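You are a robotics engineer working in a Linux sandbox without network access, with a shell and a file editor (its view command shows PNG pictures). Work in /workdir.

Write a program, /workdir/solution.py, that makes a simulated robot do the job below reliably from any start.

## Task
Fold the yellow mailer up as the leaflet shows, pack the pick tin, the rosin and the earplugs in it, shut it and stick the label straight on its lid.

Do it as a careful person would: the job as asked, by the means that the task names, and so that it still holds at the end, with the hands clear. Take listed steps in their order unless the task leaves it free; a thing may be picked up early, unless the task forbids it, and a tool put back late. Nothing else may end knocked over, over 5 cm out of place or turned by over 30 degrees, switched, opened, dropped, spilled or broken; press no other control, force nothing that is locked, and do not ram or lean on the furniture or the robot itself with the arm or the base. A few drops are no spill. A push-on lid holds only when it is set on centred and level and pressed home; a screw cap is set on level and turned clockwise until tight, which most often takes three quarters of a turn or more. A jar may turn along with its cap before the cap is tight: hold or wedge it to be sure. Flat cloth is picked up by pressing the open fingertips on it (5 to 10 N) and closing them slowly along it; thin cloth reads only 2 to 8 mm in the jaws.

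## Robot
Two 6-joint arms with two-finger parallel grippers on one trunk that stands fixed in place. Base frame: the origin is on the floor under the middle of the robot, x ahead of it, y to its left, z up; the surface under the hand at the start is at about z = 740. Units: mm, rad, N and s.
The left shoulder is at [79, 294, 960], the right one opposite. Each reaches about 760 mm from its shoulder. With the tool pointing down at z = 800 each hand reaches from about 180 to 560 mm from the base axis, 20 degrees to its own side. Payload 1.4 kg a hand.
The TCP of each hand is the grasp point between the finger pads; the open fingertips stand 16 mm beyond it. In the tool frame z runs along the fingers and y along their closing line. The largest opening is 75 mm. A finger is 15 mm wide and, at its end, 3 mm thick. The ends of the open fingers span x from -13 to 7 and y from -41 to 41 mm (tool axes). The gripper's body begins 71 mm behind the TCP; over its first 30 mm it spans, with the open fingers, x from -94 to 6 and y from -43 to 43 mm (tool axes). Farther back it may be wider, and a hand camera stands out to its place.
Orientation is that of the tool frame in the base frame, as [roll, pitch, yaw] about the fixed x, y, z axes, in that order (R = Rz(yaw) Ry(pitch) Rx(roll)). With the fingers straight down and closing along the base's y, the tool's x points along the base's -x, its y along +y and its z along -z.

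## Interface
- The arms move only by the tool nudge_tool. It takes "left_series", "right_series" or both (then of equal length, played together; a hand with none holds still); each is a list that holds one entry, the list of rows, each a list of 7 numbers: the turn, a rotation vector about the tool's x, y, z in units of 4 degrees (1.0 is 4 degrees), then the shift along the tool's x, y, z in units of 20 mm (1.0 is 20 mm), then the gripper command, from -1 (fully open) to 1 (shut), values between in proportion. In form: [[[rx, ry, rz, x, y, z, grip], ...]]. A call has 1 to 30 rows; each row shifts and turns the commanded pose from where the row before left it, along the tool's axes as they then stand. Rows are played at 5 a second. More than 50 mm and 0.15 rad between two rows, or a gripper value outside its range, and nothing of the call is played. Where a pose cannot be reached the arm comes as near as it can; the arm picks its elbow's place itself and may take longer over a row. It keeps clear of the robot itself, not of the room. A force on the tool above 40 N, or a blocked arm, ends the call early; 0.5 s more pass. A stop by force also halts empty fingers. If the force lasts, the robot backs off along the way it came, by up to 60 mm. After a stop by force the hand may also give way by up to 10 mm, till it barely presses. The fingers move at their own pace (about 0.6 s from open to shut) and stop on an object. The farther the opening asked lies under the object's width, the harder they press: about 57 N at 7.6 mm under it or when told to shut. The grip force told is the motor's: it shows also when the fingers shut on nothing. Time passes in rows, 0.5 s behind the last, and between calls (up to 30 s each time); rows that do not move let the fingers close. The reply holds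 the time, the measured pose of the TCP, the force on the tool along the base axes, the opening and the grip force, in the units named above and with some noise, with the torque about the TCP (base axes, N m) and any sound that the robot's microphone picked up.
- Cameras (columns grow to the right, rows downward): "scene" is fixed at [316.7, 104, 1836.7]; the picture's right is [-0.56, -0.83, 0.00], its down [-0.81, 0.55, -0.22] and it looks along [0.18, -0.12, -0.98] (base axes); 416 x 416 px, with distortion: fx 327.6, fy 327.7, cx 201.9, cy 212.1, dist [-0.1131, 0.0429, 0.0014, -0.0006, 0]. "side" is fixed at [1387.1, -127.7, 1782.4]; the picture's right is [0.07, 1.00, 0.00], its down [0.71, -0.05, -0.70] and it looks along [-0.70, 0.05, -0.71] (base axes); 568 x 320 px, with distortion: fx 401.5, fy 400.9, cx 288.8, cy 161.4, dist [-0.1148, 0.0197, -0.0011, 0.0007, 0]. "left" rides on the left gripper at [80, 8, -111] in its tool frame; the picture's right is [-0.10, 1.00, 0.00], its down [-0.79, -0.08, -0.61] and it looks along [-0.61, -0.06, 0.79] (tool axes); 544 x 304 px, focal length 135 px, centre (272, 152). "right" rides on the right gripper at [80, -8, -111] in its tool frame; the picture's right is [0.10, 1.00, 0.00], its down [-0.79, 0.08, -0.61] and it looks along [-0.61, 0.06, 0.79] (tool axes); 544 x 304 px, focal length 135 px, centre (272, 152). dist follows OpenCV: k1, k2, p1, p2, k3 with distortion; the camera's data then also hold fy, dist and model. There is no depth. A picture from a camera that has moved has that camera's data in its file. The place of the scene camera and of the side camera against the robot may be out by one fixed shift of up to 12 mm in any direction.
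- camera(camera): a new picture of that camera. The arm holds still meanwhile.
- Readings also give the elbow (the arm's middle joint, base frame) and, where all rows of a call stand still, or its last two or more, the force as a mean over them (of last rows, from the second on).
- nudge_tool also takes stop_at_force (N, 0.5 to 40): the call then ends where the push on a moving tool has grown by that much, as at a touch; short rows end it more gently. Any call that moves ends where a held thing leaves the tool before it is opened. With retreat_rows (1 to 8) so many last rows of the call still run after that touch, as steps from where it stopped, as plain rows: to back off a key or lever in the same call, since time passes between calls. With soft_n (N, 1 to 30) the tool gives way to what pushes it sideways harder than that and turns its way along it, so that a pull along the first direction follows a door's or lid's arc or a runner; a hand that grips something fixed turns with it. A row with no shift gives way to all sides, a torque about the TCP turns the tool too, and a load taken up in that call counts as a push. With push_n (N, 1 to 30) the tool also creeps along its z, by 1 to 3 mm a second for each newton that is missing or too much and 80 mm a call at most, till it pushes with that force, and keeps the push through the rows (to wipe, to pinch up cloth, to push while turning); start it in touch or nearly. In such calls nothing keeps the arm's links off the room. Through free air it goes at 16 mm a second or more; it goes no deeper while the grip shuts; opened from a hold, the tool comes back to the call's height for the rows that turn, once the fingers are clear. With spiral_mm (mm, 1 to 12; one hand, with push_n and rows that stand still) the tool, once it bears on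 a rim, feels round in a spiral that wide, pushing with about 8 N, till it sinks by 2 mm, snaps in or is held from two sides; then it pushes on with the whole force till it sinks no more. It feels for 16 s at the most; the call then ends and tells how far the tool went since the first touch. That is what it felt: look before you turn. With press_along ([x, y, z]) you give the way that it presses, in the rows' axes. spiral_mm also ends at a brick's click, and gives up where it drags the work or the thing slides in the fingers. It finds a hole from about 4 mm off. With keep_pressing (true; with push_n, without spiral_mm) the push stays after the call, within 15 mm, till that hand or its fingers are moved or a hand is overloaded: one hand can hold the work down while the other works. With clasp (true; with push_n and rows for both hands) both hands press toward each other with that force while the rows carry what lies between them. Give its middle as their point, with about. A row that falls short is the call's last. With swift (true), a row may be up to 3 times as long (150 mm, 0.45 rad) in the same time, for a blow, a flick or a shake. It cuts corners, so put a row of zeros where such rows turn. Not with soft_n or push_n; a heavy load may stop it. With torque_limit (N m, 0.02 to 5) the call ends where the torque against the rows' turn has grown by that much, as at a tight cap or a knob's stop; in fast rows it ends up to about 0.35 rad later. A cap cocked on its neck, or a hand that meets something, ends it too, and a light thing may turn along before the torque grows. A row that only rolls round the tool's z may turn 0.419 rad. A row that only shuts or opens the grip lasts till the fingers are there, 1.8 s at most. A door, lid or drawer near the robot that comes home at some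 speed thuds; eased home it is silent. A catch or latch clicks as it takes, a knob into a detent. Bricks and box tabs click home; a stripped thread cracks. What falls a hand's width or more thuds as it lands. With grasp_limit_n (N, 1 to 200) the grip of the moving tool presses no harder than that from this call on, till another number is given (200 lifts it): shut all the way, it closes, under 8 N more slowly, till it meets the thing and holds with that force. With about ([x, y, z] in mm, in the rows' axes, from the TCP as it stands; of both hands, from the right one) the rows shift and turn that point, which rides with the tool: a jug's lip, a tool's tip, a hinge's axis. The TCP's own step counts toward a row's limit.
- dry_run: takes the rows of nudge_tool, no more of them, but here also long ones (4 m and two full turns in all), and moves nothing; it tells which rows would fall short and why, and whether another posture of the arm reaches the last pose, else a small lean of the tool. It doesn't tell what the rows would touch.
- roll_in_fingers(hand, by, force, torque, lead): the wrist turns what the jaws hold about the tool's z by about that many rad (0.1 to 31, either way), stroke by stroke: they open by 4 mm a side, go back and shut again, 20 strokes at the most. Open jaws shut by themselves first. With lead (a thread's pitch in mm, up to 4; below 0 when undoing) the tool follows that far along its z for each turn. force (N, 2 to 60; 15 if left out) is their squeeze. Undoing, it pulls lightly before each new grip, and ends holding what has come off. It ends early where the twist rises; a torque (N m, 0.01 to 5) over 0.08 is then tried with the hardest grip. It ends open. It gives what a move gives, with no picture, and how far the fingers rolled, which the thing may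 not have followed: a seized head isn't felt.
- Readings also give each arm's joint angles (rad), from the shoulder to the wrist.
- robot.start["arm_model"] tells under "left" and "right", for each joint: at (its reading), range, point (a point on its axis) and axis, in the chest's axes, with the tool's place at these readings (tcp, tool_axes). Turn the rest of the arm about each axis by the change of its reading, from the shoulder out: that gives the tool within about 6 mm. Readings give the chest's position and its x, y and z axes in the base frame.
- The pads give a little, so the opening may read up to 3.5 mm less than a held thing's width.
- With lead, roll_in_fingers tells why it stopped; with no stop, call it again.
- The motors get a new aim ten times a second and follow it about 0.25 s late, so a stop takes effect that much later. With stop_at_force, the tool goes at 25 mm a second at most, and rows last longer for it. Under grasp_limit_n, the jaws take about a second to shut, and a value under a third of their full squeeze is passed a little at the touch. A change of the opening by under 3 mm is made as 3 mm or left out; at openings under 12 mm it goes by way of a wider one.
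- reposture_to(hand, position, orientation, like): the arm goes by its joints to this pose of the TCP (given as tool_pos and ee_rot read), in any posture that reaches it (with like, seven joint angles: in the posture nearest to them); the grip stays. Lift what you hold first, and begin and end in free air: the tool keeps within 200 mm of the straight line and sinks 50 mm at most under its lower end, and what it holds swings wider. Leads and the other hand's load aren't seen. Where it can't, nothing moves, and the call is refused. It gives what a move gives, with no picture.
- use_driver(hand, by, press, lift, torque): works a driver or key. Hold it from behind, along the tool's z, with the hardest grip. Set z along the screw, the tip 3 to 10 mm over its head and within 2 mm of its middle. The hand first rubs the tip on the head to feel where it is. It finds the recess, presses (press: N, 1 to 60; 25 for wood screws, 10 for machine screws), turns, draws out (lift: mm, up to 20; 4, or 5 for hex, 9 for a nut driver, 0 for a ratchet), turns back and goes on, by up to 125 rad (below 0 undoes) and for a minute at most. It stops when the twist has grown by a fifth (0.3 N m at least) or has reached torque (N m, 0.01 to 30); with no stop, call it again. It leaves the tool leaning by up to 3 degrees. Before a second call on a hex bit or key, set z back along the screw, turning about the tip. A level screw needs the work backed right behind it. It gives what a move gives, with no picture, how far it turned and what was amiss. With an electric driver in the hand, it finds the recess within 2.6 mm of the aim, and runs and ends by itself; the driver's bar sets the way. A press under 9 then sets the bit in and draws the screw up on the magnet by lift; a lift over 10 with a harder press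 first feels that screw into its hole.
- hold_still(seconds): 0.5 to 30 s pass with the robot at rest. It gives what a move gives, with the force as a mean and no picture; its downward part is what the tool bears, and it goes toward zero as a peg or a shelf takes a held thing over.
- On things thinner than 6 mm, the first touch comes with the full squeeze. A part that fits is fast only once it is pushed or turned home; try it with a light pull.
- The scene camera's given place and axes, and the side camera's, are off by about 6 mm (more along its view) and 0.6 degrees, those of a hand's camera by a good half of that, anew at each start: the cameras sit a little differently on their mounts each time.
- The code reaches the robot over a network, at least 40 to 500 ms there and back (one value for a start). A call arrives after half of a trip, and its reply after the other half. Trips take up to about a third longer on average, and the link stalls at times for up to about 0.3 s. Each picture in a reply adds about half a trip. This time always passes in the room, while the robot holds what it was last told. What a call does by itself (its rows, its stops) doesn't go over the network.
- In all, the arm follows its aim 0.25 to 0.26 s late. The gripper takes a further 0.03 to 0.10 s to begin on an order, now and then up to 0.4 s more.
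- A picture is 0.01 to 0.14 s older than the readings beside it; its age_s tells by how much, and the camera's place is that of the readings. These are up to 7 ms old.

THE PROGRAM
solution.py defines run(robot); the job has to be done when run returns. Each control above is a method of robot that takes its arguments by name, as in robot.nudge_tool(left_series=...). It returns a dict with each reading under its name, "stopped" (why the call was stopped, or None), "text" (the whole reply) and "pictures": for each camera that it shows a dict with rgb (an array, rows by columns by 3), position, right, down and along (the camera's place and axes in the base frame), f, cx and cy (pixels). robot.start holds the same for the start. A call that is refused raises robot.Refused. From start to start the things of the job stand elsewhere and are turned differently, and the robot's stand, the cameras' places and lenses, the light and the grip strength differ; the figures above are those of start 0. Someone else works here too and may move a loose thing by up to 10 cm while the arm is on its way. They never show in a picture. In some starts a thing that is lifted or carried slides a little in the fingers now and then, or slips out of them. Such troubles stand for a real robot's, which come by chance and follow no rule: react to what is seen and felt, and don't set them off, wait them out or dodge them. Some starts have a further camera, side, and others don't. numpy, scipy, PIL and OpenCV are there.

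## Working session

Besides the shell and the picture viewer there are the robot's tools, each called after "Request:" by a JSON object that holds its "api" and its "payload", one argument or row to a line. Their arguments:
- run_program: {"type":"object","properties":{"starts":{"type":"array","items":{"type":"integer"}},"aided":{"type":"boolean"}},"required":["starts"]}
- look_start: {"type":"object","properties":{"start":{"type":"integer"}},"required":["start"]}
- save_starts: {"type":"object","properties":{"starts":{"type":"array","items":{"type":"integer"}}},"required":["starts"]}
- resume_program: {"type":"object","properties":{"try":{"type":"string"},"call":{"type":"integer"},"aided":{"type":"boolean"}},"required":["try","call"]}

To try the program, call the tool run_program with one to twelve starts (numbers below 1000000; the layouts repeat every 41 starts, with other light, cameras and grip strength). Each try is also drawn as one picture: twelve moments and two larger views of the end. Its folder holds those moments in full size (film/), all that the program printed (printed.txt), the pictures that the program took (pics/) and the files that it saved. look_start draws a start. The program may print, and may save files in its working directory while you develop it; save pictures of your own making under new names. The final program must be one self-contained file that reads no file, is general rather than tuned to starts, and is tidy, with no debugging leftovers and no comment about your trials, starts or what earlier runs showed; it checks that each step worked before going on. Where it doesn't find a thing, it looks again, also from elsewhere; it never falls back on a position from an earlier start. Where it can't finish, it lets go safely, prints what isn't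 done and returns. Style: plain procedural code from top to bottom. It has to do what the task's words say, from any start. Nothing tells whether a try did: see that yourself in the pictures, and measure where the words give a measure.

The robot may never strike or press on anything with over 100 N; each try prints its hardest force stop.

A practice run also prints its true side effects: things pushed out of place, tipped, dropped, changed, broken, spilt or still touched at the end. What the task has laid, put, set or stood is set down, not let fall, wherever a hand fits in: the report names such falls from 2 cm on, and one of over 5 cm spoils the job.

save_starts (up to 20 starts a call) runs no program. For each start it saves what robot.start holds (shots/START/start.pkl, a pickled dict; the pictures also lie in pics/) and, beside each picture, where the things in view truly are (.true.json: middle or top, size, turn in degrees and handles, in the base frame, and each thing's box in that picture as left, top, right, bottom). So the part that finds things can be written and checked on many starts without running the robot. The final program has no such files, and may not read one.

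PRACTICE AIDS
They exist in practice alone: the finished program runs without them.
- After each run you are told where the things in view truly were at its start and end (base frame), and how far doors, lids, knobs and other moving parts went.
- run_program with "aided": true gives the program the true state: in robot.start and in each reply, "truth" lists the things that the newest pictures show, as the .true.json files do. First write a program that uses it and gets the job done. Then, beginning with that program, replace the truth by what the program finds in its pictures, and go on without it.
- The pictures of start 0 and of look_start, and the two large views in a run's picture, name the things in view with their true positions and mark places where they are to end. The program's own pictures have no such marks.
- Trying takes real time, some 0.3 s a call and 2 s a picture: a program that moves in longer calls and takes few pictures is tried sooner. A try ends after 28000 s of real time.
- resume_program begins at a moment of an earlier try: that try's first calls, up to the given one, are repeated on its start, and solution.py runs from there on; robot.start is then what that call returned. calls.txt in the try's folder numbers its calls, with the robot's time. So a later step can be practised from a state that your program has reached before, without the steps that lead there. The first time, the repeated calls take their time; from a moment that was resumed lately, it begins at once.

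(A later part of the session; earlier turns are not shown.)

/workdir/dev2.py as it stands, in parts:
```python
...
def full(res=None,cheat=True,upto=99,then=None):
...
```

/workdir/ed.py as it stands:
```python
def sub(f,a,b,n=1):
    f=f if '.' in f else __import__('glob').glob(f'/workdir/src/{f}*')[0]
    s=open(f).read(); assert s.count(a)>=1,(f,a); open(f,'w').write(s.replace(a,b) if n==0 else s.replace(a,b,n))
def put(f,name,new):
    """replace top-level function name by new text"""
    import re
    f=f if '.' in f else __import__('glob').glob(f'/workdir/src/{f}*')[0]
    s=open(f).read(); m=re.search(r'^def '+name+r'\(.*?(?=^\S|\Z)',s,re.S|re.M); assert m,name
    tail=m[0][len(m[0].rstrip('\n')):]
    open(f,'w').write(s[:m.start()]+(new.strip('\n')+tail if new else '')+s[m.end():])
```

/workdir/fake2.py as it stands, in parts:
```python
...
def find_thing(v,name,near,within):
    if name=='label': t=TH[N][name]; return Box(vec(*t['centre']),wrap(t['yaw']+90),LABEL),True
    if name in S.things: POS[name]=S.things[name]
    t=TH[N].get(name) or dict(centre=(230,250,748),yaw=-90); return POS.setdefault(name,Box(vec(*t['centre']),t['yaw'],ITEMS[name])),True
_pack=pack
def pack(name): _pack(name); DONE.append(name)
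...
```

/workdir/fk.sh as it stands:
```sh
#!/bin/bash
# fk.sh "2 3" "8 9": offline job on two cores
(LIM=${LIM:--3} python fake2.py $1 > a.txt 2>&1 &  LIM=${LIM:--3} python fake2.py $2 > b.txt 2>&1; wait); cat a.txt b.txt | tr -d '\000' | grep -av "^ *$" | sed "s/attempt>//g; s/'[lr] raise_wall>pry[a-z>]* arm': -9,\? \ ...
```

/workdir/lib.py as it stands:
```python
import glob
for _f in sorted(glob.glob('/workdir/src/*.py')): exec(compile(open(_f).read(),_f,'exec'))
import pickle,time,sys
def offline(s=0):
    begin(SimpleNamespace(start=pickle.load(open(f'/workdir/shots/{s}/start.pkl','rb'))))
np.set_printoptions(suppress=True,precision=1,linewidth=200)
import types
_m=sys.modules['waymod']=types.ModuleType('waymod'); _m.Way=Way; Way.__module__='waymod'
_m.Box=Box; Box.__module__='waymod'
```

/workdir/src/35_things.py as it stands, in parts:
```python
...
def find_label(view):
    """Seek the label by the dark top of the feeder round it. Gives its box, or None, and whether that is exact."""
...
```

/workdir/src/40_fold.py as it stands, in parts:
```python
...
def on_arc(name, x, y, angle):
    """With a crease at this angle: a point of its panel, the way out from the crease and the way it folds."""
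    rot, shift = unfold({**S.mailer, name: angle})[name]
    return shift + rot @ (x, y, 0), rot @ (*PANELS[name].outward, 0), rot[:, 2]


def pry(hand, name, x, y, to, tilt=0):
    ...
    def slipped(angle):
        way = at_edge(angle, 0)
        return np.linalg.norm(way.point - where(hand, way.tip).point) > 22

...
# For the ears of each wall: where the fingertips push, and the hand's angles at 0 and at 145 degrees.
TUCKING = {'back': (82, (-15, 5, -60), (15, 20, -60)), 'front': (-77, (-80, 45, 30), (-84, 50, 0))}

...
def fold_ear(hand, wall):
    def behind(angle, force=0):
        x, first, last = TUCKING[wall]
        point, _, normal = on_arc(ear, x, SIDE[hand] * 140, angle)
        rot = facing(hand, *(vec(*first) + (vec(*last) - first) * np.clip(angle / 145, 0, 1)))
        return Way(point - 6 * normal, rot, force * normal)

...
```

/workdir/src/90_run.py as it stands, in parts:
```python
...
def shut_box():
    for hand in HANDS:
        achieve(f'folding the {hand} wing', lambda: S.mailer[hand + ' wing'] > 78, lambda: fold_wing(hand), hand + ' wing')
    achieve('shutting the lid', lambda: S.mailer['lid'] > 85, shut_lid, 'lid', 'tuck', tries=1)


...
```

```bash
cd /workdir; cat > /tmp/e.py <<'EOF'
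exec(open('/workdir/ed.py').read())
sub('40',"way.tip).point) > 22","way.tip).point) > 32")
sub('40',"'front': (-77, (-80, 45, 30), (-84, 50, 0))}","'front': (-72, (-80, 45, 30), (-84, 50, 0))}")
sub('40',"on_arc(ear, x, SIDE[hand] * 140, angle)","on_arc(ear, x, SIDE[hand] * 143, angle)")
sub('90',"S.mailer['lid'] > 85","S.mailer['lid'] > 78")
sub('fake2.py',"_pack=pack","def find_label(v): return find_thing(v,'label',0,0)\n_pack=pack")
EOF
python /tmp/e.py; time ./fk.sh "0 2 12" "7 18 26"; cat o2.py tr.py | head -60
```

```text
0 [385.   0.] end call 435 t 1108  
     {pushes: 3, raise_wall>pinch SLACK: 5}
2 [385.  30.] end call 446 t 1131  
     {pushes: 3, l make_room>push_item>hold STRETCH: 67, l make_room>push_item STRETCH: 63, raise_wall>pinch SLACK: 15}
12 [345.  34.] end call 458 t 1149  
     {pushes: 3, make_room>push_item>hold SLACK: 5, make_room>push_item SLACK: 5, }
7 [385.   0.] end call 452 t 1138  
     {pushes: 3, raise_wall>put_at SLACK: 12, raise_wall>pinch SLACK: 5}
18 [385.   0.] end call 419 t 1079  
     {pushes: 1, raise_wall>put_at SLACK: 12, raise_wall>pinch SLACK: 5}
26 [385. 101.] end call 462 t 1159  
     {pushes: 3, l make_room>push_item STRETCH: 51, raise_wall>put_at SLACK: 12, }
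"""o2.py run from-stage [starts]: compact log (only changes of the true state)"""
import sys,glob,re
for d in sorted(glob.glob(f'/workdir/runs/{sys.argv[1]}_*')):
    s=d.split('start')[-1]
    if sys.argv[3:] and s not in sys.argv[3:]: continue
    L=open(d+'/out.txt').read().split('\n'); on=sys.argv[2]=='-'; prev={}; out=[]; last=None
    for l in L:
        if 'stage '+sys.argv[2] in l: on=True
        if l.startswith(('   T','   V')):
            a,_,b=l[5:].partition('|'); pose,*ks=a.split(); cur={re.match(r'[a-zA-Z]+',k)[0]:float(re.search(r'-?[\d.]+',k)[0]) for k in ks}
            l=pose+' '+' '.join(f'{k}{cur.get(k,0):.0f}' for k in {**prev,**cur} if abs(cur.get(k,0)-prev.get(k,0))>3); prev=cur
            l+=' ['+' '.join(x for x in b.split() if not x.startswith('LW+1'))+']'
        elif l.startswith('=='):
            if 'stage' in l: continue
            w=l.split(); name=' '.join(x for x in w[4:] if x not in('the','in','folding','wall','raising')); l='\n'*(name!=last)+f'@{w[1]} '+name*(name!=last); last=name
        elif 'saw ' in l and sys.argv[2] not in('-','pack_items'): continue
        else: l=re.sub(r'\(the readings.*|approached as far as the arm can: |the commanded pose is now the measured one','',l.strip()).replace('attempt:','a').replace("['heard: ",'').replace("']",'')[:210]
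        if l.startswith('MSG') and out and out[-1].startswith('!'): continue
        if on or l.startswith(('FAILED','end')): out.append(l)
    print('##',s,' '.join(out))
"""tr.py run a b [creases]: per-call trace (tip in the true mailer's frame, miss to goal, force)"""
exec(open('/workdir/dev2.py').read())
T,S.arm=pickle.load(open(glob.glob(f'/workdir/runs/{sys.argv[1]}*')[0]+'/trace.pkl','rb')); a,b=map(int,sys.argv[2:4]); prev=None
I=lambda v:','.join(str(int(round(x))) for x in v)
for e in T:
    if a<=e['n']<=b:
        m=e['m']; R=rot_z(-m['yaw']); o=vec(m['x'],m['y'],TABLE); out=[str(e['n']),'>'.join(e['st'].split('>')[1:3] or [e['st']])[:30].ljust(30),f"({m['x']:.0f},{m['y']:.0f},{m['yaw']:.0f})"+(f"t{e['tilt']}" if e['tilt'] else '')+(f"z{e['z']-741:.0f}" if e['z']>742 else '')]
        out+=[f'{AB(k)}{m[k]:.0f}' for k in CREASES if (abs(m[k]-prev['m'][k])>1.5 if prev else abs(m[k])>3)]
        for h in HANDS:
            d=e[h]
            if prev is None or np.abs(d['q']-prev[h]['q']).max()>.002 or abs(d['o']-prev[h]['o'])>1:
                t,r,_=forward(h,d['q']); g,gr,_=forward(h,d['goal']); p=t+r@TIP
                out.append(f"| {h[0]} {I(R@(p-o))} e{I(R@(p-g-gr@TIP))} r{np.degrees(np.linalg.norm(to_vector(r@gr.T))):.0f} F{I(-R@d['f'])} o{d['o']:.0f}")
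        print(*out,file=sys.stdout); prev=e
real	0m51.022s
user	1m39.185s
sys	0m0.278s
```

```bash
cd /workdir; cat > solution.py <<'EOF'
exec(open('/workdir/dev2.py').read())
run=full(cheat=False)
EOF
```

```text
(no output)
```

Request:
{"api": "run_program", "payload": {
  "starts": [1,5,12,14,19,26,3,22,33,8,29,36],
  "aided": true
}}

```text
start 1: the program ran to its end; ended at 1468 s after 732 calls; force stops 0; side effects: none; picture: runs/084_start1/film.png
truly, at the start (base frame, mm): yellow mailer middle [391.0, -91.0, 741.0], turned -117.0 degrees; pick tin middle [278.0, 279.0, 748.0], turned -72.0 degrees; yellow mailer inside top [394.0, -92.0, 743.0], turned -117.0 degrees; rosin middle [478.0, 334.0, 748.0], turned 64.0 degrees; earplugs middle [366.0, 343.0, 748.0], turned -103.0 degrees; label middle [369.0, -373.0, 815.0], turned -102.0 degrees; yellow mailer right front ear middle [248.0, -159.0, 741.0], turned to -0.0 degrees (shut 90.0, open 0.0); yellow mailer front wall middle [306.0, -46.0, 741.0], turned to 0.0 degrees (shut 90.0, open 0.0); yellow mailer right outer wall middle [326.0, -215.0, 741.0], turned to -0.0 degrees (shut 90.0, open 0.0); yellow mailer left front ear middle [365.0, 65.0, 741.0], turned to -0.0 degrees (shut 90.0, open 0.0); yellow mailer right wall top middle [307.0, -251.0, 741.0], turned to 0.0 degrees (shut 90.0, open 0.0); yellow mailer left inner wall middle [492.0, 105.0, 741.0], turned to 0.0 degrees (shut 90.0, open 0.0); yellow mailer right inner wall middle [289.0, -286.0, 741.0], turned to 0.0 degrees (shut 90.0, open 0.0); yellow mailer right back ear middle [416.0, -246.0, 741.0], turned to 0.0 degrees (shut 90.0, open 0.0); yellow mailer back wall middle [476.0, -135.0, 741.0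], turned to -0.0 degrees (shut 90.0, open 0.0); yellow mailer left wall top middle [474.0, 70.0, 741.0], turned to 0.0 degrees (shut 90.0, open 0.0)
truly, at the end (base frame, mm): yellow mailer middle [397.0, 14.0, 741.0], turned -91.0 degrees; pick tin middle [399.0, -9.0, 751.0], turned -1.0 degrees; yellow mailer inside top [401.0, 14.0, 743.0], turned -91.0 degrees; rosin middle [395.0, 54.0, 751.0], turned -2.0 degrees; earplugs middle [394.0, -2.0, 768.0], turned 178.0 degrees; label middle [369.0, -373.0, 815.0], turned -102.0 degrees; yellow mailer right lid wing middle [455.0, -107.0, 873.0], turned to 0.0 degrees (shut 90.0, open 0.0); yellow mailer left lid wing middle [469.0, 131.0, 872.0], turned to -18.3 degrees (shut 90.0, open 0.0); yellow mailer right wall top middle [394.0, -86.0, 815.0], turned to 92.7 degrees (shut 90.0, open 0.0); yellow mailer left wall top middle [399.0, 114.0, 816.0], turned to 87.8 degrees (shut 90.0, open 0.0); yellow mailer right outer wall middle [394.0, -89.0, 779.0], turned to 89.6 degrees (shut 90.0, open 0.0); yellow mailer left outer wall middle [399.0, 118.0, 779.0], turned to 89.6 degrees (shut 90.0, open 0.0); yellow mailer right inner wall middle [394.0, -82.0, 779.0], turned to 86.7 degrees (shut 90.0, open 0.0); yellow mailer right front ear middle [361.0, -85.0, 777.0], turned to 89.5 degrees (shut 90.0, open 0.0); yellow mailer right back ear middle [427.0, -87.0, 777.0], turned to 89.5 degrees (shut 90.0, open 0.0); yellow mailer left inner wall middle [399.0, 111.0, 779.0], turned to 91.6 degrees (shut 90.0, open 0.0)
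truly, parts that move: yellow mailer right front ear turns from 90 (shut) to 0 (open) degrees: -0 at the start, -23.1 to 148.4 on the way, 89.5 at the end; yellow mailer front wall turns from 90 (shut) to 0 (open) degrees: 0 at the start, 0 to 142 on the way, 89.3 at the end; yellow mailer right outer wall turns from 90 (shut) to 0 (open) degrees: -0 at the start, -0 to 90.4 on the way, 89.6 at the end; yellow mailer left front ear turns from 90 (shut) to 0 (open) degrees: -0 at the start, -1.2 to 145.9 on the way, 89.5 at the end; yellow mailer right wall top turns from 90 (shut) to 0 (open) degrees: 0 at the start, -1.9 to 92.9 on the way, 92.7 at the end; yellow mailer left inner wall turns from 90 (shut) to 0 (open) degrees: 0 at the start, -0.1 to 125.2 on the way, 91.6 at the end; yellow mailer right inner wall turns from 90 (shut) to 0 (open) degrees: 0 at the start, 0 to 136.8 on the way, 86.7 at the end; yellow mailer right back ear turns from 90 (shut) to 0 (open) degrees: 0 at the start, -1.1 to 143.8 on the way, 89.5 at the end

start 5: the program ran to its end; ended at 1661 s after 878 calls; force stops 0; side effects: none; picture: runs/084_start5/film.png
truly, at the start (base frame, mm): yellow mailer middle [372.0, -95.0, 741.0], turned -97.0 degrees; pick tin middle [273.0, 215.0, 748.0], turned -95.0 degrees; yellow mailer inside top [376.0, -95.0, 743.0], turned -97.0 degrees; rosin middle [497.0, 245.0, 748.0], turned -30.0 degrees; earplugs middle [360.0, 230.0, 748.0], turned -86.0 degrees; label middle [372.0, -469.0, 815.0], turned -77.0 degrees; yellow mailer right outer wall middle [354.0, -234.0, 741.0], turned to -0.0 degrees (shut 90.0, open 0.0); yellow mailer right front ear middle [262.0, -209.0, 741.0], turned to -0.0 degrees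 (shut 90.0, open 0.0); yellow mailer right wall top middle [349.0, -274.0, 741.0], turned to 0.0 degrees (shut 90.0, open 0.0); yellow mailer right back ear middle [450.0, -232.0, 741.0], turned to 0.0 degrees (shut 90.0, open 0.0); yellow mailer front wall middle [277.0, -83.0, 741.0], turned to 0.0 degrees (shut 90.0, open 0.0); yellow mailer back wall middle [467.0, -107.0, 741.0], turned to -0.0 degrees (shut 90.0, open 0.0); yellow mailer right inner wall middle [344.0, -314.0, 741.0], turned to 0.0 degrees (shut 90.0, open 0.0); yellow mailer left inner wall middle [399.0, 124.0, 741.0], turned to 0.0 degrees (shut 90.0, open 0.0); yellow mailer left front ear middle [293.0, 42.0, 741.0], turned to -0.0 degrees (shut 90.0, open 0.0); yellow mailer left wall top middle [394.0, 84.0, 741.0], turned to 0.0 degrees (shut 90.0, open 0.0)
truly, at the end (base frame, mm): yellow mailer middle [382.0, -22.0, 741.0], turned -70.0 degrees; pick tin middle [397.0, -44.0, 751.0], turned 20.0 degrees; yellow mailer inside top [386.0, -21.0, 743.0], turned -70.0 degrees; rosin middle [373.0, 14.0, 751.0], turned 21.0 degrees; earplugs middle [397.0, -36.0, 768.0], turned 20.0 degrees; label middle [394.0, -43.0, 815.0], turned -70.0 degrees; yellow mailer left wall top middle [347.0, 72.0, 816.0], turned to 82.8 degrees (shut 90.0, open 0.0); yellow mailer right wall top middle [417.0, -116.0, 816.0], turned to 84.0 degrees (shut 90.0, open 0.0); yellow mailer right front ear middle [386.0, -127.0, 777.0], turned to 89.5 degrees (shut 90.0, open 0.0); yellow mailer left back ear middle [377.0, 83.0, 777.0], turned to 89.5 degrees (shut 90.0, open 0.0); yellow mailer left outer wall middle [346.0, 75.0, 779.0], turned to 89.7 degrees (shut 90.0, open 0.0); yellow mailer left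 lid wing middle [351.0, 65.0, 786.0], turned to 89.8 degrees (shut 90.0, open 0.0); yellow mailer right outer wall middle [418.0, -119.0, 779.0], turned to 89.7 degrees (shut 90.0, open 0.0); yellow mailer left inner wall middle [348.0, 68.0, 780.0], turned to 96.6 degrees (shut 90.0, open 0.0); yellow mailer right lid wing middle [416.0, -108.0, 786.0], turned to 89.2 degrees (shut 90.0, open 0.0); yellow mailer right inner wall middle [416.0, -113.0, 780.0], turned to 95.4 degrees (shut 90.0, open 0.0)
truly, parts that move: yellow mailer right outer wall turns from 90 (shut) to 0 (open) degrees: -0 at the start, -0 to 90.4 on the way, 89.7 at the end; yellow mailer right front ear turns from 90 (shut) to 0 (open) degrees: -0 at the start, -24.5 to 147.4 on the way, 89.5 at the end; yellow mailer right wall top turns from 90 (shut) to 0 (open) degrees: 0 at the start, -2.4 to 84.2 on the way, 84 at the end; yellow mailer right back ear turns from 90 (shut) to 0 (open) degrees: 0 at the start, -1.1 to 144.1 on the way, 89.5 at the end; yellow mailer front wall turns from 90 (shut) to 0 (open) degrees: 0 at the start, 0 to 141 on the way, 89.4 at the end; yellow mailer back wall turns from 90 (shut) to 0 (open) degrees: -0 at the start, -0.2 to 142.4 on the way, 90.9 at the end; yellow mailer right inner wall turns from 90 (shut) to 0 (open) degrees: 0 at the start, 0 to 138.2 on the way, 95.4 at the end; yellow mailer left inner wall turns from 90 (shut) to 0 (open) degrees: 0 at the start, 0 to 125.5 on the way, 96.6 at the end
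packing the earplugs: the earplugs is not in the fingers

start 12: the program ran to its end; ended at 1422 s after 680 calls; force stops 0; side effects: none; picture: runs/084_start12/film.png
truly, at the start (base frame, mm): yellow mailer middle [334.0, 1.0, 741.0], turned -89.0 degrees; pick tin middle [260.0, 361.0, 748.0], turned -108.0 degrees; yellow mailer inside top [338.0, 1.0, 743.0], turned -89.0 degrees; rosin middle [469.0, 374.0, 748.0], turned -80.0 degrees; earplugs middle [374.0, 350.0, 748.0], turned -97.0 degrees; label middle [342.0, -362.0, 815.0], turned -102.0 degrees; yellow mailer left inner wall middle [330.0, 221.0, 741.0], turned to 0.0 degrees (shut 90.0, open 0.0); yellow mailer left wall top middle [330.0, 181.0, 741.0], turned to 0.0 degrees (shut 90.0, open 0.0); yellow mailer front wall middle [238.0, -1.0, 741.0], turned to 0.0 degrees (shut 90.0, open 0.0); yellow mailer right front ear middle [241.0, -128.0, 741.0], turned to -0.0 degrees (shut 90.0, open 0.0); yellow mailer left outer wall middle [331.0, 141.0, 741.0], turned to -0.0 degrees (shut 90.0, open 0.0); yellow mailer right outer wall middle [336.0, -140.0, 741.0], turned to -0.0 degrees (shut 90.0, open 0.0); yellow mailer left back ear middle [426.0, 129.0, 741.0], turned to 0.0 degrees (shut 90.0, open 0.0); yellow mailer right wall top middle [337.0, -180.0, 741.0], turned to 0.0 degrees (shut 90.0, open 0.0); yellow mailer back wall middle [430.0, 2.0, 741.0], turned to -0.0 degrees (shut 90.0, open 0.0); yellow mailer left front ear middle [237.0, 125.0, 741.0], turned to -0.0 degrees (shut 90.0, open 0.0)
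truly, at the end (base frame, mm): yellow mailer middle [389.0, 17.0, 741.0], turned -86.0 degrees; pick tin middle [381.0, -6.0, 751.0], turned -176.0 degrees; yellow mailer inside top [393.0, 17.0, 743.0], turned -86.0 degrees; rosin middle [386.0, 61.0, 751.0], turned 4.0 degrees; earplugs middle [382.0, 2.0, 768.0], turned -176.0 degrees; label middle [342.0, -362.0, 815.0], turned -102.0 degrees; yellow mailer right wall top middle [396.0, -83.0, 816.0], turned to 88.3 degrees (shut 90.0, open 0.0); yellow mailer right lid wing middle [390.0, -76.0, 822.0], turned to 88.7 degrees (shut 90.0, open 0.0); yellow mailer left wall top middle [382.0, 117.0, 816.0], turned to 85.5 degrees (shut 90.0, open 0.0); yellow mailer left lid wing middle [377.0, 109.0, 822.0], turned to 88.7 degrees (shut 90.0, open 0.0); yellow mailer right front ear middle [364.0, -85.0, 777.0], turned to 89.5 degrees (shut 90.0, open 0.0); yellow mailer right outer wall middle [396.0, -86.0, 779.0], turned to 89.6 degrees (shut 90.0, open 0.0); yellow mailer left outer wall middle [381.0, 120.0, 779.0], turned to 89.7 degrees (shut 90.0, open 0.0); yellow mailer left inner wall middle [382.0, 113.0, 780.0], turned to 93.9 degrees (shut 90.0, open 0.0); yellow mailer left front ear middle [350.0, 114.0, 777.0], turned to 89.5 degrees (shut 90.0, open 0.0); yellow mailer left back ear middle [413.0, 119.0, 777.0], turned to 89.5 degrees (shut 90.0, open 0.0)
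truly, parts that move: yellow mailer left inner wall turns from 90 (shut) to 0 (open) degrees: 0 at the start, 0 to 125.6 on the way, 93.9 at the end; yellow mailer left wall top turns from 90 (shut) to 0 (open) degrees: 0 at the start, -2.7 to 88 on the way, 85.5 at the end; yellow mailer front wall turns from 90 (shut) to 0 (open) degrees: 0 at the start, 0 to 142.6 on the way, 91 at the end; yellow mailer right front ear turns from 90 (shut) to 0 (open) degrees: -0 at the start, -24.4 to 149.7 on the way, 89.5 at the end; yellow mailer left outer wall turns from 90 (shut) to 0 (open) degrees: -0 at the start, -0.1 to 92.4 on the way, 89.7 at the end; yellow mailer right outer wall turns from 90 (shut) to 0 (open) degrees: -0 at the start, -0 to 90.4 on the way, 89.6 at the end; yellow mailer left back ear turns from 90 (shut) to 0 (open) degrees: 0 at the start, -12 to 140.8 on the way, 89.5 at the end; yellow mailer right wall top turns from 90 (shut) to 0 (open) degrees: 0 at the start, -2.4 to 89.3 on the way, 88.3 at the end

start 14: the program ran to its end; ended at 1878 s after 918 calls; force stops 0; side effects: none; picture: runs/084_start14/film.png
truly, at the start (base frame, mm): yellow mailer middle [416.0, -164.0, 741.0], turned -111.0 degrees; pick tin middle [300.0, 264.0, 748.0], turned -82.0 degrees; yellow mailer inside top [420.0, -166.0, 743.0], turned -111.0 degrees; rosin middle [525.0, 276.0, 748.0], turned -165.0 degrees; earplugs middle [428.0, 204.0, 748.0], turned -85.0 degrees; label middle [398.0, -473.0, 815.0], turned -92.0 degrees; yellow mailer front wall middle [327.0, -130.0, 741.0], turned to 0.0 degrees (shut 90.0, open 0.0); yellow mailer right front ear middle [283.0, -249.0, 741.0], turned to -0.0 degrees (shut 90.0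, open 0.0); yellow mailer left front ear middle [373.0, -12.0, 741.0], turned to -0.0 degrees (shut 90.0, open 0.0); yellow mailer right outer wall middle [367.0, -295.0, 741.0], turned to -0.0 degrees (shut 90.0, open 0.0); yellow mailer left outer wall middle [466.0, -33.0, 741.0], turned to -0.0 degrees (shut 90.0, open 0.0); yellow mailer left inner wall middle [495.0, 42.0, 741.0], turned to 0.0 degrees (shut 90.0, open 0.0); yellow mailer back wall middle [506.0, -198.0, 741.0], turned to -0.0 degrees (shut 90.0, open 0.0); yellow mailer right wall top middle [352.0, -333.0, 741.0], turned to 0.0 degrees (shut 90.0, open 0.0); yellow mailer left wall top middle [481.0, 5.0, 741.0], turned to 0.0 degrees (shut 90.0, open 0.0); yellow mailer right back ear middle [460.0, -316.0, 741.0], turned to 0.0 degrees (shut 90.0, open 0.0)
truly, at the end (base frame, mm): yellow mailer middle [390.0, -30.0, 741.0], turned -70.0 degrees; pick tin middle [394.0, -51.0, 751.0], turned 17.0 degrees; yellow mailer inside top [394.0, -29.0, 743.0], turned -70.0 degrees; rosin middle [362.0, 1.0, 751.0], turned -158.0 degrees; label middle [407.0, -51.0, 815.0], turned -71.0 degrees; yellow mailer right wall top middle [424.0, -124.0, 816.0], turned to 81.8 degrees (shut 90.0, open 0.0); yellow mailer left wall top middle [356.0, 64.0, 816.0], turned to 86.3 degrees (shut 90.0, open 0.0); yellow mailer right front ear middle [394.0, -135.0, 777.0], turned to 89.5 degrees (shut 90.0, open 0.0); yellow mailer left back ear middle [386.0, 75.0, 777.0], turned to 89.5 degrees (shut 90.0, open 0.0); yellow mailer right outer wall middle [426.0, -127.0, 779.0], turned to 89.7 degrees (shut 90.0, open 0.0); yellow mailer left outer wall middle [355.0, 67.0, 779.0], turned to 89.6 degrees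 (shut 90.0, open 0.0); yellow mailer left lid wing middle [361.0, 57.0, 786.0], turned to 89.2 degrees (shut 90.0, open 0.0); yellow mailer right lid wing middle [423.0, -115.0, 786.0], turned to 91.7 degrees (shut 90.0, open 0.0); yellow mailer right inner wall middle [423.0, -121.0, 780.0], turned to 97.6 degrees (shut 90.0, open 0.0); yellow mailer left inner wall middle [358.0, 61.0, 779.0], turned to 93.1 degrees (shut 90.0, open 0.0); yellow mailer right back ear middle [454.0, -113.0, 777.0], turned to 89.5 degrees (shut 90.0, open 0.0)
truly, parts that move: yellow mailer front wall turns from 90 (shut) to 0 (open) degrees: 0 at the start, 0 to 141.8 on the way, 89.3 at the end; yellow mailer right front ear turns from 90 (shut) to 0 (open) degrees: -0 at the start, -23.2 to 150.6 on the way, 89.5 at the end; yellow mailer left front ear turns from 90 (shut) to 0 (open) degrees: -0 at the start, -1.2 to 141.8 on the way, 89.5 at the end; yellow mailer right outer wall turns from 90 (shut) to 0 (open) degrees: -0 at the start, -0 to 90.4 on the way, 89.7 at the end; yellow mailer left outer wall turns from 90 (shut) to 0 (open) degrees: -0 at the start, -0 to 90.4 on the way, 89.6 at the end; yellow mailer left inner wall turns from 90 (shut) to 0 (open) degrees: 0 at the start, 0 to 126.3 on the way, 93.1 at the end; yellow mailer back wall turns from 90 (shut) to 0 (open) degrees: -0 at the start, -0.1 to 142.2 on the way, 91 at the end; yellow mailer right wall top turns from 90 (shut) to 0 (open) degrees: 0 at the start, -0.3 to 83.4 on the way, 81.8 at the end

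start 19: the program ran to its end; ended at 1594 s after 815 calls; force stops 1, the hardest at 40 N; side effects: none; picture: runs/084_start19/film.png
truly, at the start (base frame, mm): yellow mailer middle [372.0, 39.0, 741.0], turned -117.0 degrees; pick tin middle [282.0, 346.0, 748.0], turned -72.0 degrees; yellow mailer inside top [376.0, 37.0, 743.0], turned -117.0 degrees; rosin middle [502.0, 444.0, 748.0], turned 179.0 degrees; earplugs middle [382.0, 408.0, 748.0], turned -92.0 degrees; label middle [358.0, -331.0, 815.0], turned -78.0 degrees; yellow mailer right front ear middle [231.0, -32.0, 741.0], turned to -0.0 degrees (shut 90.0, open 0.0); yellow mailer right outer wall middle [309.0, -87.0, 741.0], turned to -0.0 degrees (shut 90.0, open 0.0); yellow mailer right wall top middle [291.0, -123.0, 741.0], turned to 0.0 degrees (shut 90.0, open 0.0); yellow mailer right inner wall middle [273.0, -158.0, 741.0], turned to 0.0 degrees (shut 90.0, open 0.0); yellow mailer front wall middle [287.0, 82.0, 741.0], turned to 0.0 degrees (shut 90.0, open 0.0); yellow mailer right back ear middle [400.0, -117.0, 741.0], turned to 0.0 degrees (shut 90.0, open 0.0); yellow mailer back wall middle [458.0, -5.0, 741.0], turned to -0.0 degrees (shut 90.0, open 0.0); yellow mailer right lid wing middle [489.0, -154.0, 741.0], turned to 0.0 degrees (shut 90.0, open 0.0); yellow mailer left front ear middle [345.0, 194.0, 741.0], turned to -0.0 degrees (shut 90.0, open 0.0); yellow mailer left outer wall middle [436.0, 164.0, 741.0], turned to -0.0 degrees (shut 90.0, open 0.0)
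truly, at the end (base frame, mm): yellow mailer middle [383.0, -18.0, 741.0], turned -62.0 degrees; pick tin middle [396.0, -46.0, 751.0], turned 24.0 degrees; yellow mailer inside top [387.0, -16.0, 743.0], turned -62.0 degrees; rosin middle [360.0, 16.0, 751.0], turned -151.0 degrees; earplugs middle [385.0, -37.0, 768.0], turned -154.0 degrees; label middle [395.0, -32.0, 815.0], turned -63.0 degrees; yellow mailer right wall top middle [430.0, -107.0, 816.0], turned to 81.5 degrees (shut 90.0, open 0.0); yellow mailer left wall top middle [337.0, 71.0, 816.0], turned to 83.6 degrees (shut 90.0, open 0.0); label feeder middle [395.0, -323.0, 777.0], turned -78.0 degrees; yellow mailer right front ear middle [401.0, -122.0, 777.0], turned to 89.5 degrees (shut 90.0, open 0.0); yellow mailer left back ear middle [365.0, 86.0, 777.0], turned to 89.5 degrees (shut 90.0, open 0.0); yellow mailer right outer wall middle [431.0, -110.0, 779.0], turned to 89.7 degrees (shut 90.0, open 0.0); yellow mailer left outer wall middle [335.0, 74.0, 779.0], turned to 89.7 degrees (shut 90.0, open 0.0); yellow mailer left lid wing middle [342.0, 65.0, 786.0], turned to 89.2 degrees (shut 90.0, open 0.0); yellow mailer right lid wing middle [428.0, -99.0, 786.0], turned to 90.2 degrees (shut 90.0, open 0.0); yellow mailer right inner wall middle [428.0, -103.0, 780.0], turned to 97.9 degrees (shut 90.0, open 0.0)
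truly, parts that move: yellow mailer right front ear turns from 90 (shut) to 0 (open) degrees: -0 at the start, -23.4 to 145.3 on the way, 89.5 at the end; yellow mailer right outer wall turns from 90 (shut) to 0 (open) degrees: -0 at the start, -0 to 90.4 on the way, 89.7 at the end; yellow mailer right wall top turns from 90 (shut) to 0 (open) degrees: 0 at the start, -2.4 to 81.7 on the way, 81.5 at the end; yellow mailer right inner wall turns from 90 (shut) to 0 (open) degrees: 0 at the start, -0.1 to 138.3 on the way, 97.9 at the end; yellow mailer front wall turns from 90 (shut) to 0 (open) degrees: 0 at the start, 0 to 140.7 on the way, 89.4 at the end; yellow mailer right back ear turns from 90 (shut) to 0 (open) degrees: 0 at the start, -1.1 to 148.5 on the way, 89.5 at the end; yellow mailer back wall turns from 90 (shut) to 0 (open) degrees: -0 at the start, -0.1 to 141.2 on the way, 90.8 at the end; yellow mailer right lid wing turns from 90 (shut) to 0 (open) degrees: 0 at the start, 0 to 151.4 on the way, 90.2 at the end

start 26: the program ran to its end; ended at 1567 s after 850 calls; force stops 0; side effects: none; picture: runs/084_start26/film.png
truly, at the start (base frame, mm): yellow mailer middle [444.0, -20.0, 742.0], turned -123.0 degrees; pick tin middle [369.0, 296.0, 748.0], turned -77.0 degrees; yellow mailer inside top [448.0, -22.0, 743.0], turned -123.0 degrees; rosin middle [569.0, 385.0, 748.0], turned 156.0 degrees; earplugs middle [475.0, 286.0, 748.0], turned -92.0 degrees; label middle [461.0, -295.0, 815.0], turned -118.0 degrees; label feeder middle [494.0, -313.0, 777.0], turned -118.0 degrees; yellow mailer right inner wall middle [325.0, -206.0, 742.0], turned to -0.0 degrees (shut 90.0, open 0.0); yellow mailer right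 wall top middle [346.0, -172.0, 742.0], turned to -0.0 degrees (shut 90.0, open 0.0); yellow mailer right outer wall middle [368.0, -138.0, 742.0], turned to 0.0 degrees (shut 90.0, open 0.0); yellow mailer right back ear middle [455.0, -178.0, 742.0], turned to -0.0 degrees (shut 90.0, open 0.0); yellow mailer right lid wing middle [539.0, -224.0, 742.0], turned to -0.0 degrees (shut 90.0, open 0.0); yellow mailer right front ear middle [296.0, -75.0, 742.0], turned to -0.0 degrees (shut 90.0, open 0.0)
truly, at the end (base frame, mm): yellow mailer middle [393.0, -20.0, 741.0], turned -69.0 degrees; pick tin middle [403.0, -46.0, 751.0], turned 21.0 degrees; yellow mailer inside top [397.0, -18.0, 743.0], turned -69.0 degrees; rosin middle [377.0, 17.0, 751.0], turned -159.0 degrees; earplugs middle [397.0, -39.0, 768.0], turned -160.0 degrees; label middle [395.0, -40.0, 815.0], turned -69.0 degrees; yellow mailer left wall top middle [358.0, 74.0, 816.0], turned to 84.7 degrees (shut 90.0, open 0.0); yellow mailer right wall top middle [428.0, -113.0, 815.0], turned to 91.8 degrees (shut 90.0, open 0.0); yellow mailer right front ear middle [397.0, -125.0, 777.0], turned to 89.5 degrees (shut 90.0, open 0.0); yellow mailer left back ear middle [388.0, 85.0, 777.0], turned to 89.5 degrees (shut 90.0, open 0.0); yellow mailer left outer wall middle [357.0, 77.0, 779.0], turned to 89.7 degrees (shut 90.0, open 0.0); yellow mailer left lid wing middle [362.0, 68.0, 786.0], turned to 89.2 degrees (shut 90.0, open 0.0); yellow mailer right outer wall middle [429.0, -116.0, 779.0], turned to 89.6 degrees (shut 90.0, open 0.0); yellow mailer left inner wall middle [359.0, 71.0, 780.0], turned to 94.7 degrees (shut 90.0, open 0.0); yellow mailer right lid wing middle [427.0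, -105.0, 786.0], turned to 89.2 degrees (shut 90.0, open 0.0); yellow mailer right inner wall middle [427.0, -110.0, 779.0], turned to 87.6 degrees (shut 90.0, open 0.0)
truly, parts that move: yellow mailer right inner wall turns from 90 (shut) to 0 (open) degrees: -0 at the start, -0 to 137.4 on the way, 87.6 at the end; yellow mailer right wall top turns from 90 (shut) to 0 (open) degrees: -0 at the start, -2 to 92.3 on the way, 91.8 at the end; yellow mailer right outer wall turns from 90 (shut) to 0 (open) degrees: 0 at the start, -0.6 to 90.4 on the way, 89.6 at the end; yellow mailer right back ear turns from 90 (shut) to 0 (open) degrees: -0 at the start, -1.1 to 152.5 on the way, 89.5 at the end; yellow mailer right lid wing turns from 90 (shut) to 0 (open) degrees: -0 at the start, -0 to 145 on the way, 89.2 at the end; yellow mailer right front ear turns from 90 (shut) to 0 (open) degrees: -0 at the start, -22.7 to 141.8 on the way, 89.5 at the end; yellow mailer left front ear turns from 90 (shut) to 0 (open) degrees: -0 at the start, -1.2 to 151.3 on the way, 89.5 at the end; yellow mailer front wall turns from 90 (shut) to 0 (open) degrees: -0 at the start, -0 to 142.6 on the way, 89.4 at the end

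start 3: the program ran to its end; ended at 1488 s after 743 calls; force stops 1, the hardest at 40 N; side effects: none; picture: runs/084_start3/film.png
truly, at the start (base frame, mm): yellow mailer middle [464.0, -165.0, 741.0], turned -112.0 degrees; pick tin middle [383.0, 191.0, 748.0], turned -86.0 degrees; yellow mailer inside top [468.0, -167.0, 743.0], turned -112.0 degrees; rosin middle [593.0, 224.0, 748.0], turned 21.0 degrees; earplugs middle [485.0, 150.0, 748.0], turned -80.0 degrees; label middle [455.0, -516.0, 815.0], turned -103.0 degrees; yellow mailer right front ear middle [329.0, -247.0, 741.0], turned to -0.0 degrees (shut 90.0, open 0.0); yellow mailer right outer wall middle [412.0, -296.0, 741.0], turned to -0.0 degrees (shut 90.0, open 0.0); yellow mailer right wall top middle [397.0, -333.0, 741.0], turned to 0.0 degrees (shut 90.0, open 0.0); yellow mailer right inner wall middle [382.0, -370.0, 741.0], turned to 0.0 degrees (shut 90.0, open 0.0); yellow mailer front wall middle [375.0, -129.0, 741.0], turned to 0.0 degrees (shut 90.0, open 0.0); yellow mailer right back ear middle [505.0, -318.0, 741.0], turned to 0.0 degrees (shut 90.0, open 0.0); yellow mailer back wall middle [553.0, -201.0, 741.0], turned to -0.0 degrees (shut 90.0, open 0.0); yellow mailer left front ear middle [423.0, -13.0, 741.0], turned to -0.0 degrees (shut 90.0, open 0.0); yellow mailer right lid wing middle [596.0, -347.0, 741.0], turned to 0.0 degrees (shut 90.0, open 0.0); yellow mailer left outer wall middle [517.0, -35.0, 741.0], turned to -0.0 degrees (shut 90.0, open 0.0)
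truly, at the end (base frame, mm): yellow mailer middle [400.0, 12.0, 741.0], turned -88.0 degrees; pick tin middle [399.0, -9.0, 751.0], turned 2.0 degrees; yellow mailer inside top [404.0, 12.0, 743.0], turned -88.0 degrees; rosin middle [398.0, 56.0, 751.0], turned 1.0 degrees; earplugs middle [405.0, -3.0, 768.0], turned 2.0 degrees; label middle [455.0, -516.0, 815.0], turned -103.0 degrees; yellow mailer right wall top middle [404.0, -89.0, 816.0], turned to 90.2 degrees (shut 90.0, open 0.0); yellow mailer right lid wing middle [398.0, -81.0, 821.0], turned to 89.1 degrees (shut 90.0, open 0.0); yellow mailer left wall top middle [397.0, 112.0, 816.0], turned to 85.1 degrees (shut 90.0, open 0.0); yellow mailer left lid wing middle [391.0, 104.0, 821.0], turned to 88.7 degrees (shut 90.0, open 0.0); yellow mailer right outer wall middle [404.0, -92.0, 779.0], turned to 89.6 degrees (shut 90.0, open 0.0); yellow mailer right front ear middle [372.0, -90.0, 777.0], turned to 89.5 degrees (shut 90.0, open 0.0); yellow mailer left outer wall middle [397.0, 115.0, 779.0], turned to 89.7 degrees (shut 90.0, open 0.0); yellow mailer right inner wall middle [404.0, -85.0, 779.0], turned to 89.3 degrees (shut 90.0, open 0.0); yellow mailer left front ear middle [365.0, 110.0, 777.0], turned to 89.5 degrees (shut 90.0, open 0.0); yellow mailer left inner wall middle [397.0, 108.0, 780.0], turned to 94.3 degrees (shut 90.0, open 0.0)
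truly, parts that move: yellow mailer right front ear turns from 90 (shut) to 0 (open) degrees: -0 at the start, -22 to 150 on the way, 89.5 at the end; yellow mailer right outer wall turns from 90 (shut) to 0 (open) degrees: -0 at the start, -0.4 to 90.4 on the way, 89.6 at the end; yellow mailer right wall top turns from 90 (shut) to 0 (open) degrees: 0 at the start, -2.3 to 90.3 on the way, 90.2 at the end; yellow mailer right inner wall turns from 90 (shut) to 0 (open) degrees: 0 at the start, 0 to 132.8 on the way, 89.3 at the end; yellow mailer front wall turns from 90 (shut) to 0 (open) degrees: 0 at the start, 0 to 142.4 on the way, 90.8 at the end; yellow mailer right back ear turns from 90 (shut) to 0 (open) degrees: 0 at the start, -1.1 to 147.4 on the way, 89.5 at the end; yellow mailer back wall turns from 90 (shut) to 0 (open) degrees: -0 at the start, -0 to 142.6 on the way, 91 at the end; yellow mailer left front ear turns from 90 (shut) to 0 (open) degrees: -0 at the start, -1.2 to 147.7 on the way, 89.5 at the end
moving the mailer: stopped in row 3 (left hand): the force on the tool passed its limit at 40 N (the readings are from after the stop); the commanded pose is now the measured one

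start 22: the program ran to its end; ended at 1372 s after 724 calls; force stops 0; side effects: none; picture: runs/084_start22/film.png
truly, at the start (base frame, mm): yellow mailer middle [402.0, -88.0, 741.0], turned -89.0 degrees; pick tin middle [314.0, 307.0, 748.0], turned -103.0 degrees; yellow mailer inside top [406.0, -88.0, 743.0], turned -89.0 degrees; rosin middle [522.0, 300.0, 748.0], turned 20.0 degrees; earplugs middle [409.0, 286.0, 748.0], turned -73.0 degrees; label middle [388.0, -455.0, 815.0], turned -80.0 degrees; yellow mailer left inner wall middle [398.0, 133.0, 741.0], turned to 0.0 degrees (shut 90.0, open 0.0); yellow mailer left wall top middle [399.0, 93.0, 741.0], turned to 0.0 degrees (shut 90.0, open 0.0); yellow mailer front wall middle [306.0, -90.0, 741.0], turned to 0.0 degrees (shut 90.0, open 0.0); yellow mailer left outer wall middle [400.0, 53.0, 741.0], turned to -0.0 degrees (shut 90.0, open 0.0); yellow mailer left front ear middle [305.0, 37.0, 741.0], turned to -0.0 degrees (shut 90.0, open 0.0); yellow mailer left back ear middle [494.0, 40.0, 741.0], turned to 0.0 degrees (shut 90.0, open 0.0); yellow mailer right front ear middle [310.0, -216.0, 741.0], turned to -0.0 degrees (shut 90.0, open 0.0); yellow mailer right outer wall middle [405.0, -228.0, 741.0], turned to -0.0 degrees (shut 90.0, open 0.0); yellow mailer back wall middle [498.0, -86.0, 741.0], turned to -0.0 degrees (shut 90.0, open 0.0); yellow mailer right wall top middle [406.0, -269.0, 741.0], turned to 0.0 degrees (shut 90.0, open 0.0)
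truly, at the end (base frame, mm): yellow mailer middle [388.0, -32.0, 741.0], turned -68.0 degrees; pick tin middle [387.0, -55.0, 751.0], turned -158.0 degrees; yellow mailer inside top [392.0, -31.0, 743.0], turned -68.0 degrees; rosin middle [368.0, 3.0, 751.0], turned 22.0 degrees; earplugs middle [397.0, -41.0, 768.0], turned 26.0 degrees; label middle [399.0, -50.0, 823.0], turned -68.0 degrees; yellow mailer left wall top middle [350.0, 60.0, 816.0], turned to 83.6 degrees (shut 90.0, open 0.0); yellow mailer right wall top middle [427.0, -125.0, 816.0], turned to 79.9 degrees (shut 90.0, open 0.0); yellow mailer left back ear middle [380.0, 72.0, 777.0], turned to 89.5 degrees (shut 90.0, open 0.0); yellow mailer right front ear middle [396.0, -138.0, 777.0], turned to 89.5 degrees (shut 90.0, open 0.0); yellow mailer left lid wing middle [352.0, 52.0, 794.0], turned to 89.1 degrees (shut 90.0, open 0.0); yellow mailer right lid wing middle [422.0, -118.0, 794.0], turned to 89.1 degrees (shut 90.0, open 0.0); yellow mailer left outer wall middle [349.0, 63.0, 779.0], turned to 89.7 degrees (shut 90.0, open 0.0); yellow mailer right outer wall middle [428.0, -128.0, 779.0], turned to 89.7 degrees (shut 90.0, open 0.0); yellow mailer left inner wall middle [352.0, 57.0, 780.0], turned to 95.8 degrees (shut 90.0, open 0.0); yellow mailer right inner wall middle [425.0, -122.0, 780.0], turned to 99.5 degrees (shut 90.0, open 0.0)
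truly, parts that move: yellow mailer left inner wall turns from 90 (shut) to 0 (open) degrees: 0 at the start, 0 to 125.9 on the way, 95.8 at the end; yellow mailer left wall top turns from 90 (shut) to 0 (open) degrees: 0 at the start, -2.7 to 83.9 on the way, 83.6 at the end; yellow mailer front wall turns from 90 (shut) to 0 (open) degrees: 0 at the start, 0 to 142.7 on the way, 89.4 at the end; yellow mailer left outer wall turns from 90 (shut) to 0 (open) degrees: -0 at the start, -0 to 91.1 on the way, 89.7 at the end; yellow mailer left front ear turns from 90 (shut) to 0 (open) degrees: -0 at the start, -1.2 to 141.4 on the way, 89.5 at the end; yellow mailer left back ear turns from 90 (shut) to 0 (open) degrees: 0 at the start, -10.7 to 148.3 on the way, 89.5 at the end; yellow mailer right front ear turns from 90 (shut) to 0 (open) degrees: -0 at the start, -24.1 to 146.8 on the way, 89.5 at the end; yellow mailer right outer wall turns from 90 (shut) to 0 (open) degrees: -0 at the start, -0 to 90.4 on the way, 89.7 at the end

start 33: the program ran to its end; ended at 1449 s after 752 calls; force stops 0; side effects: none; picture: runs/084_start33/film.png
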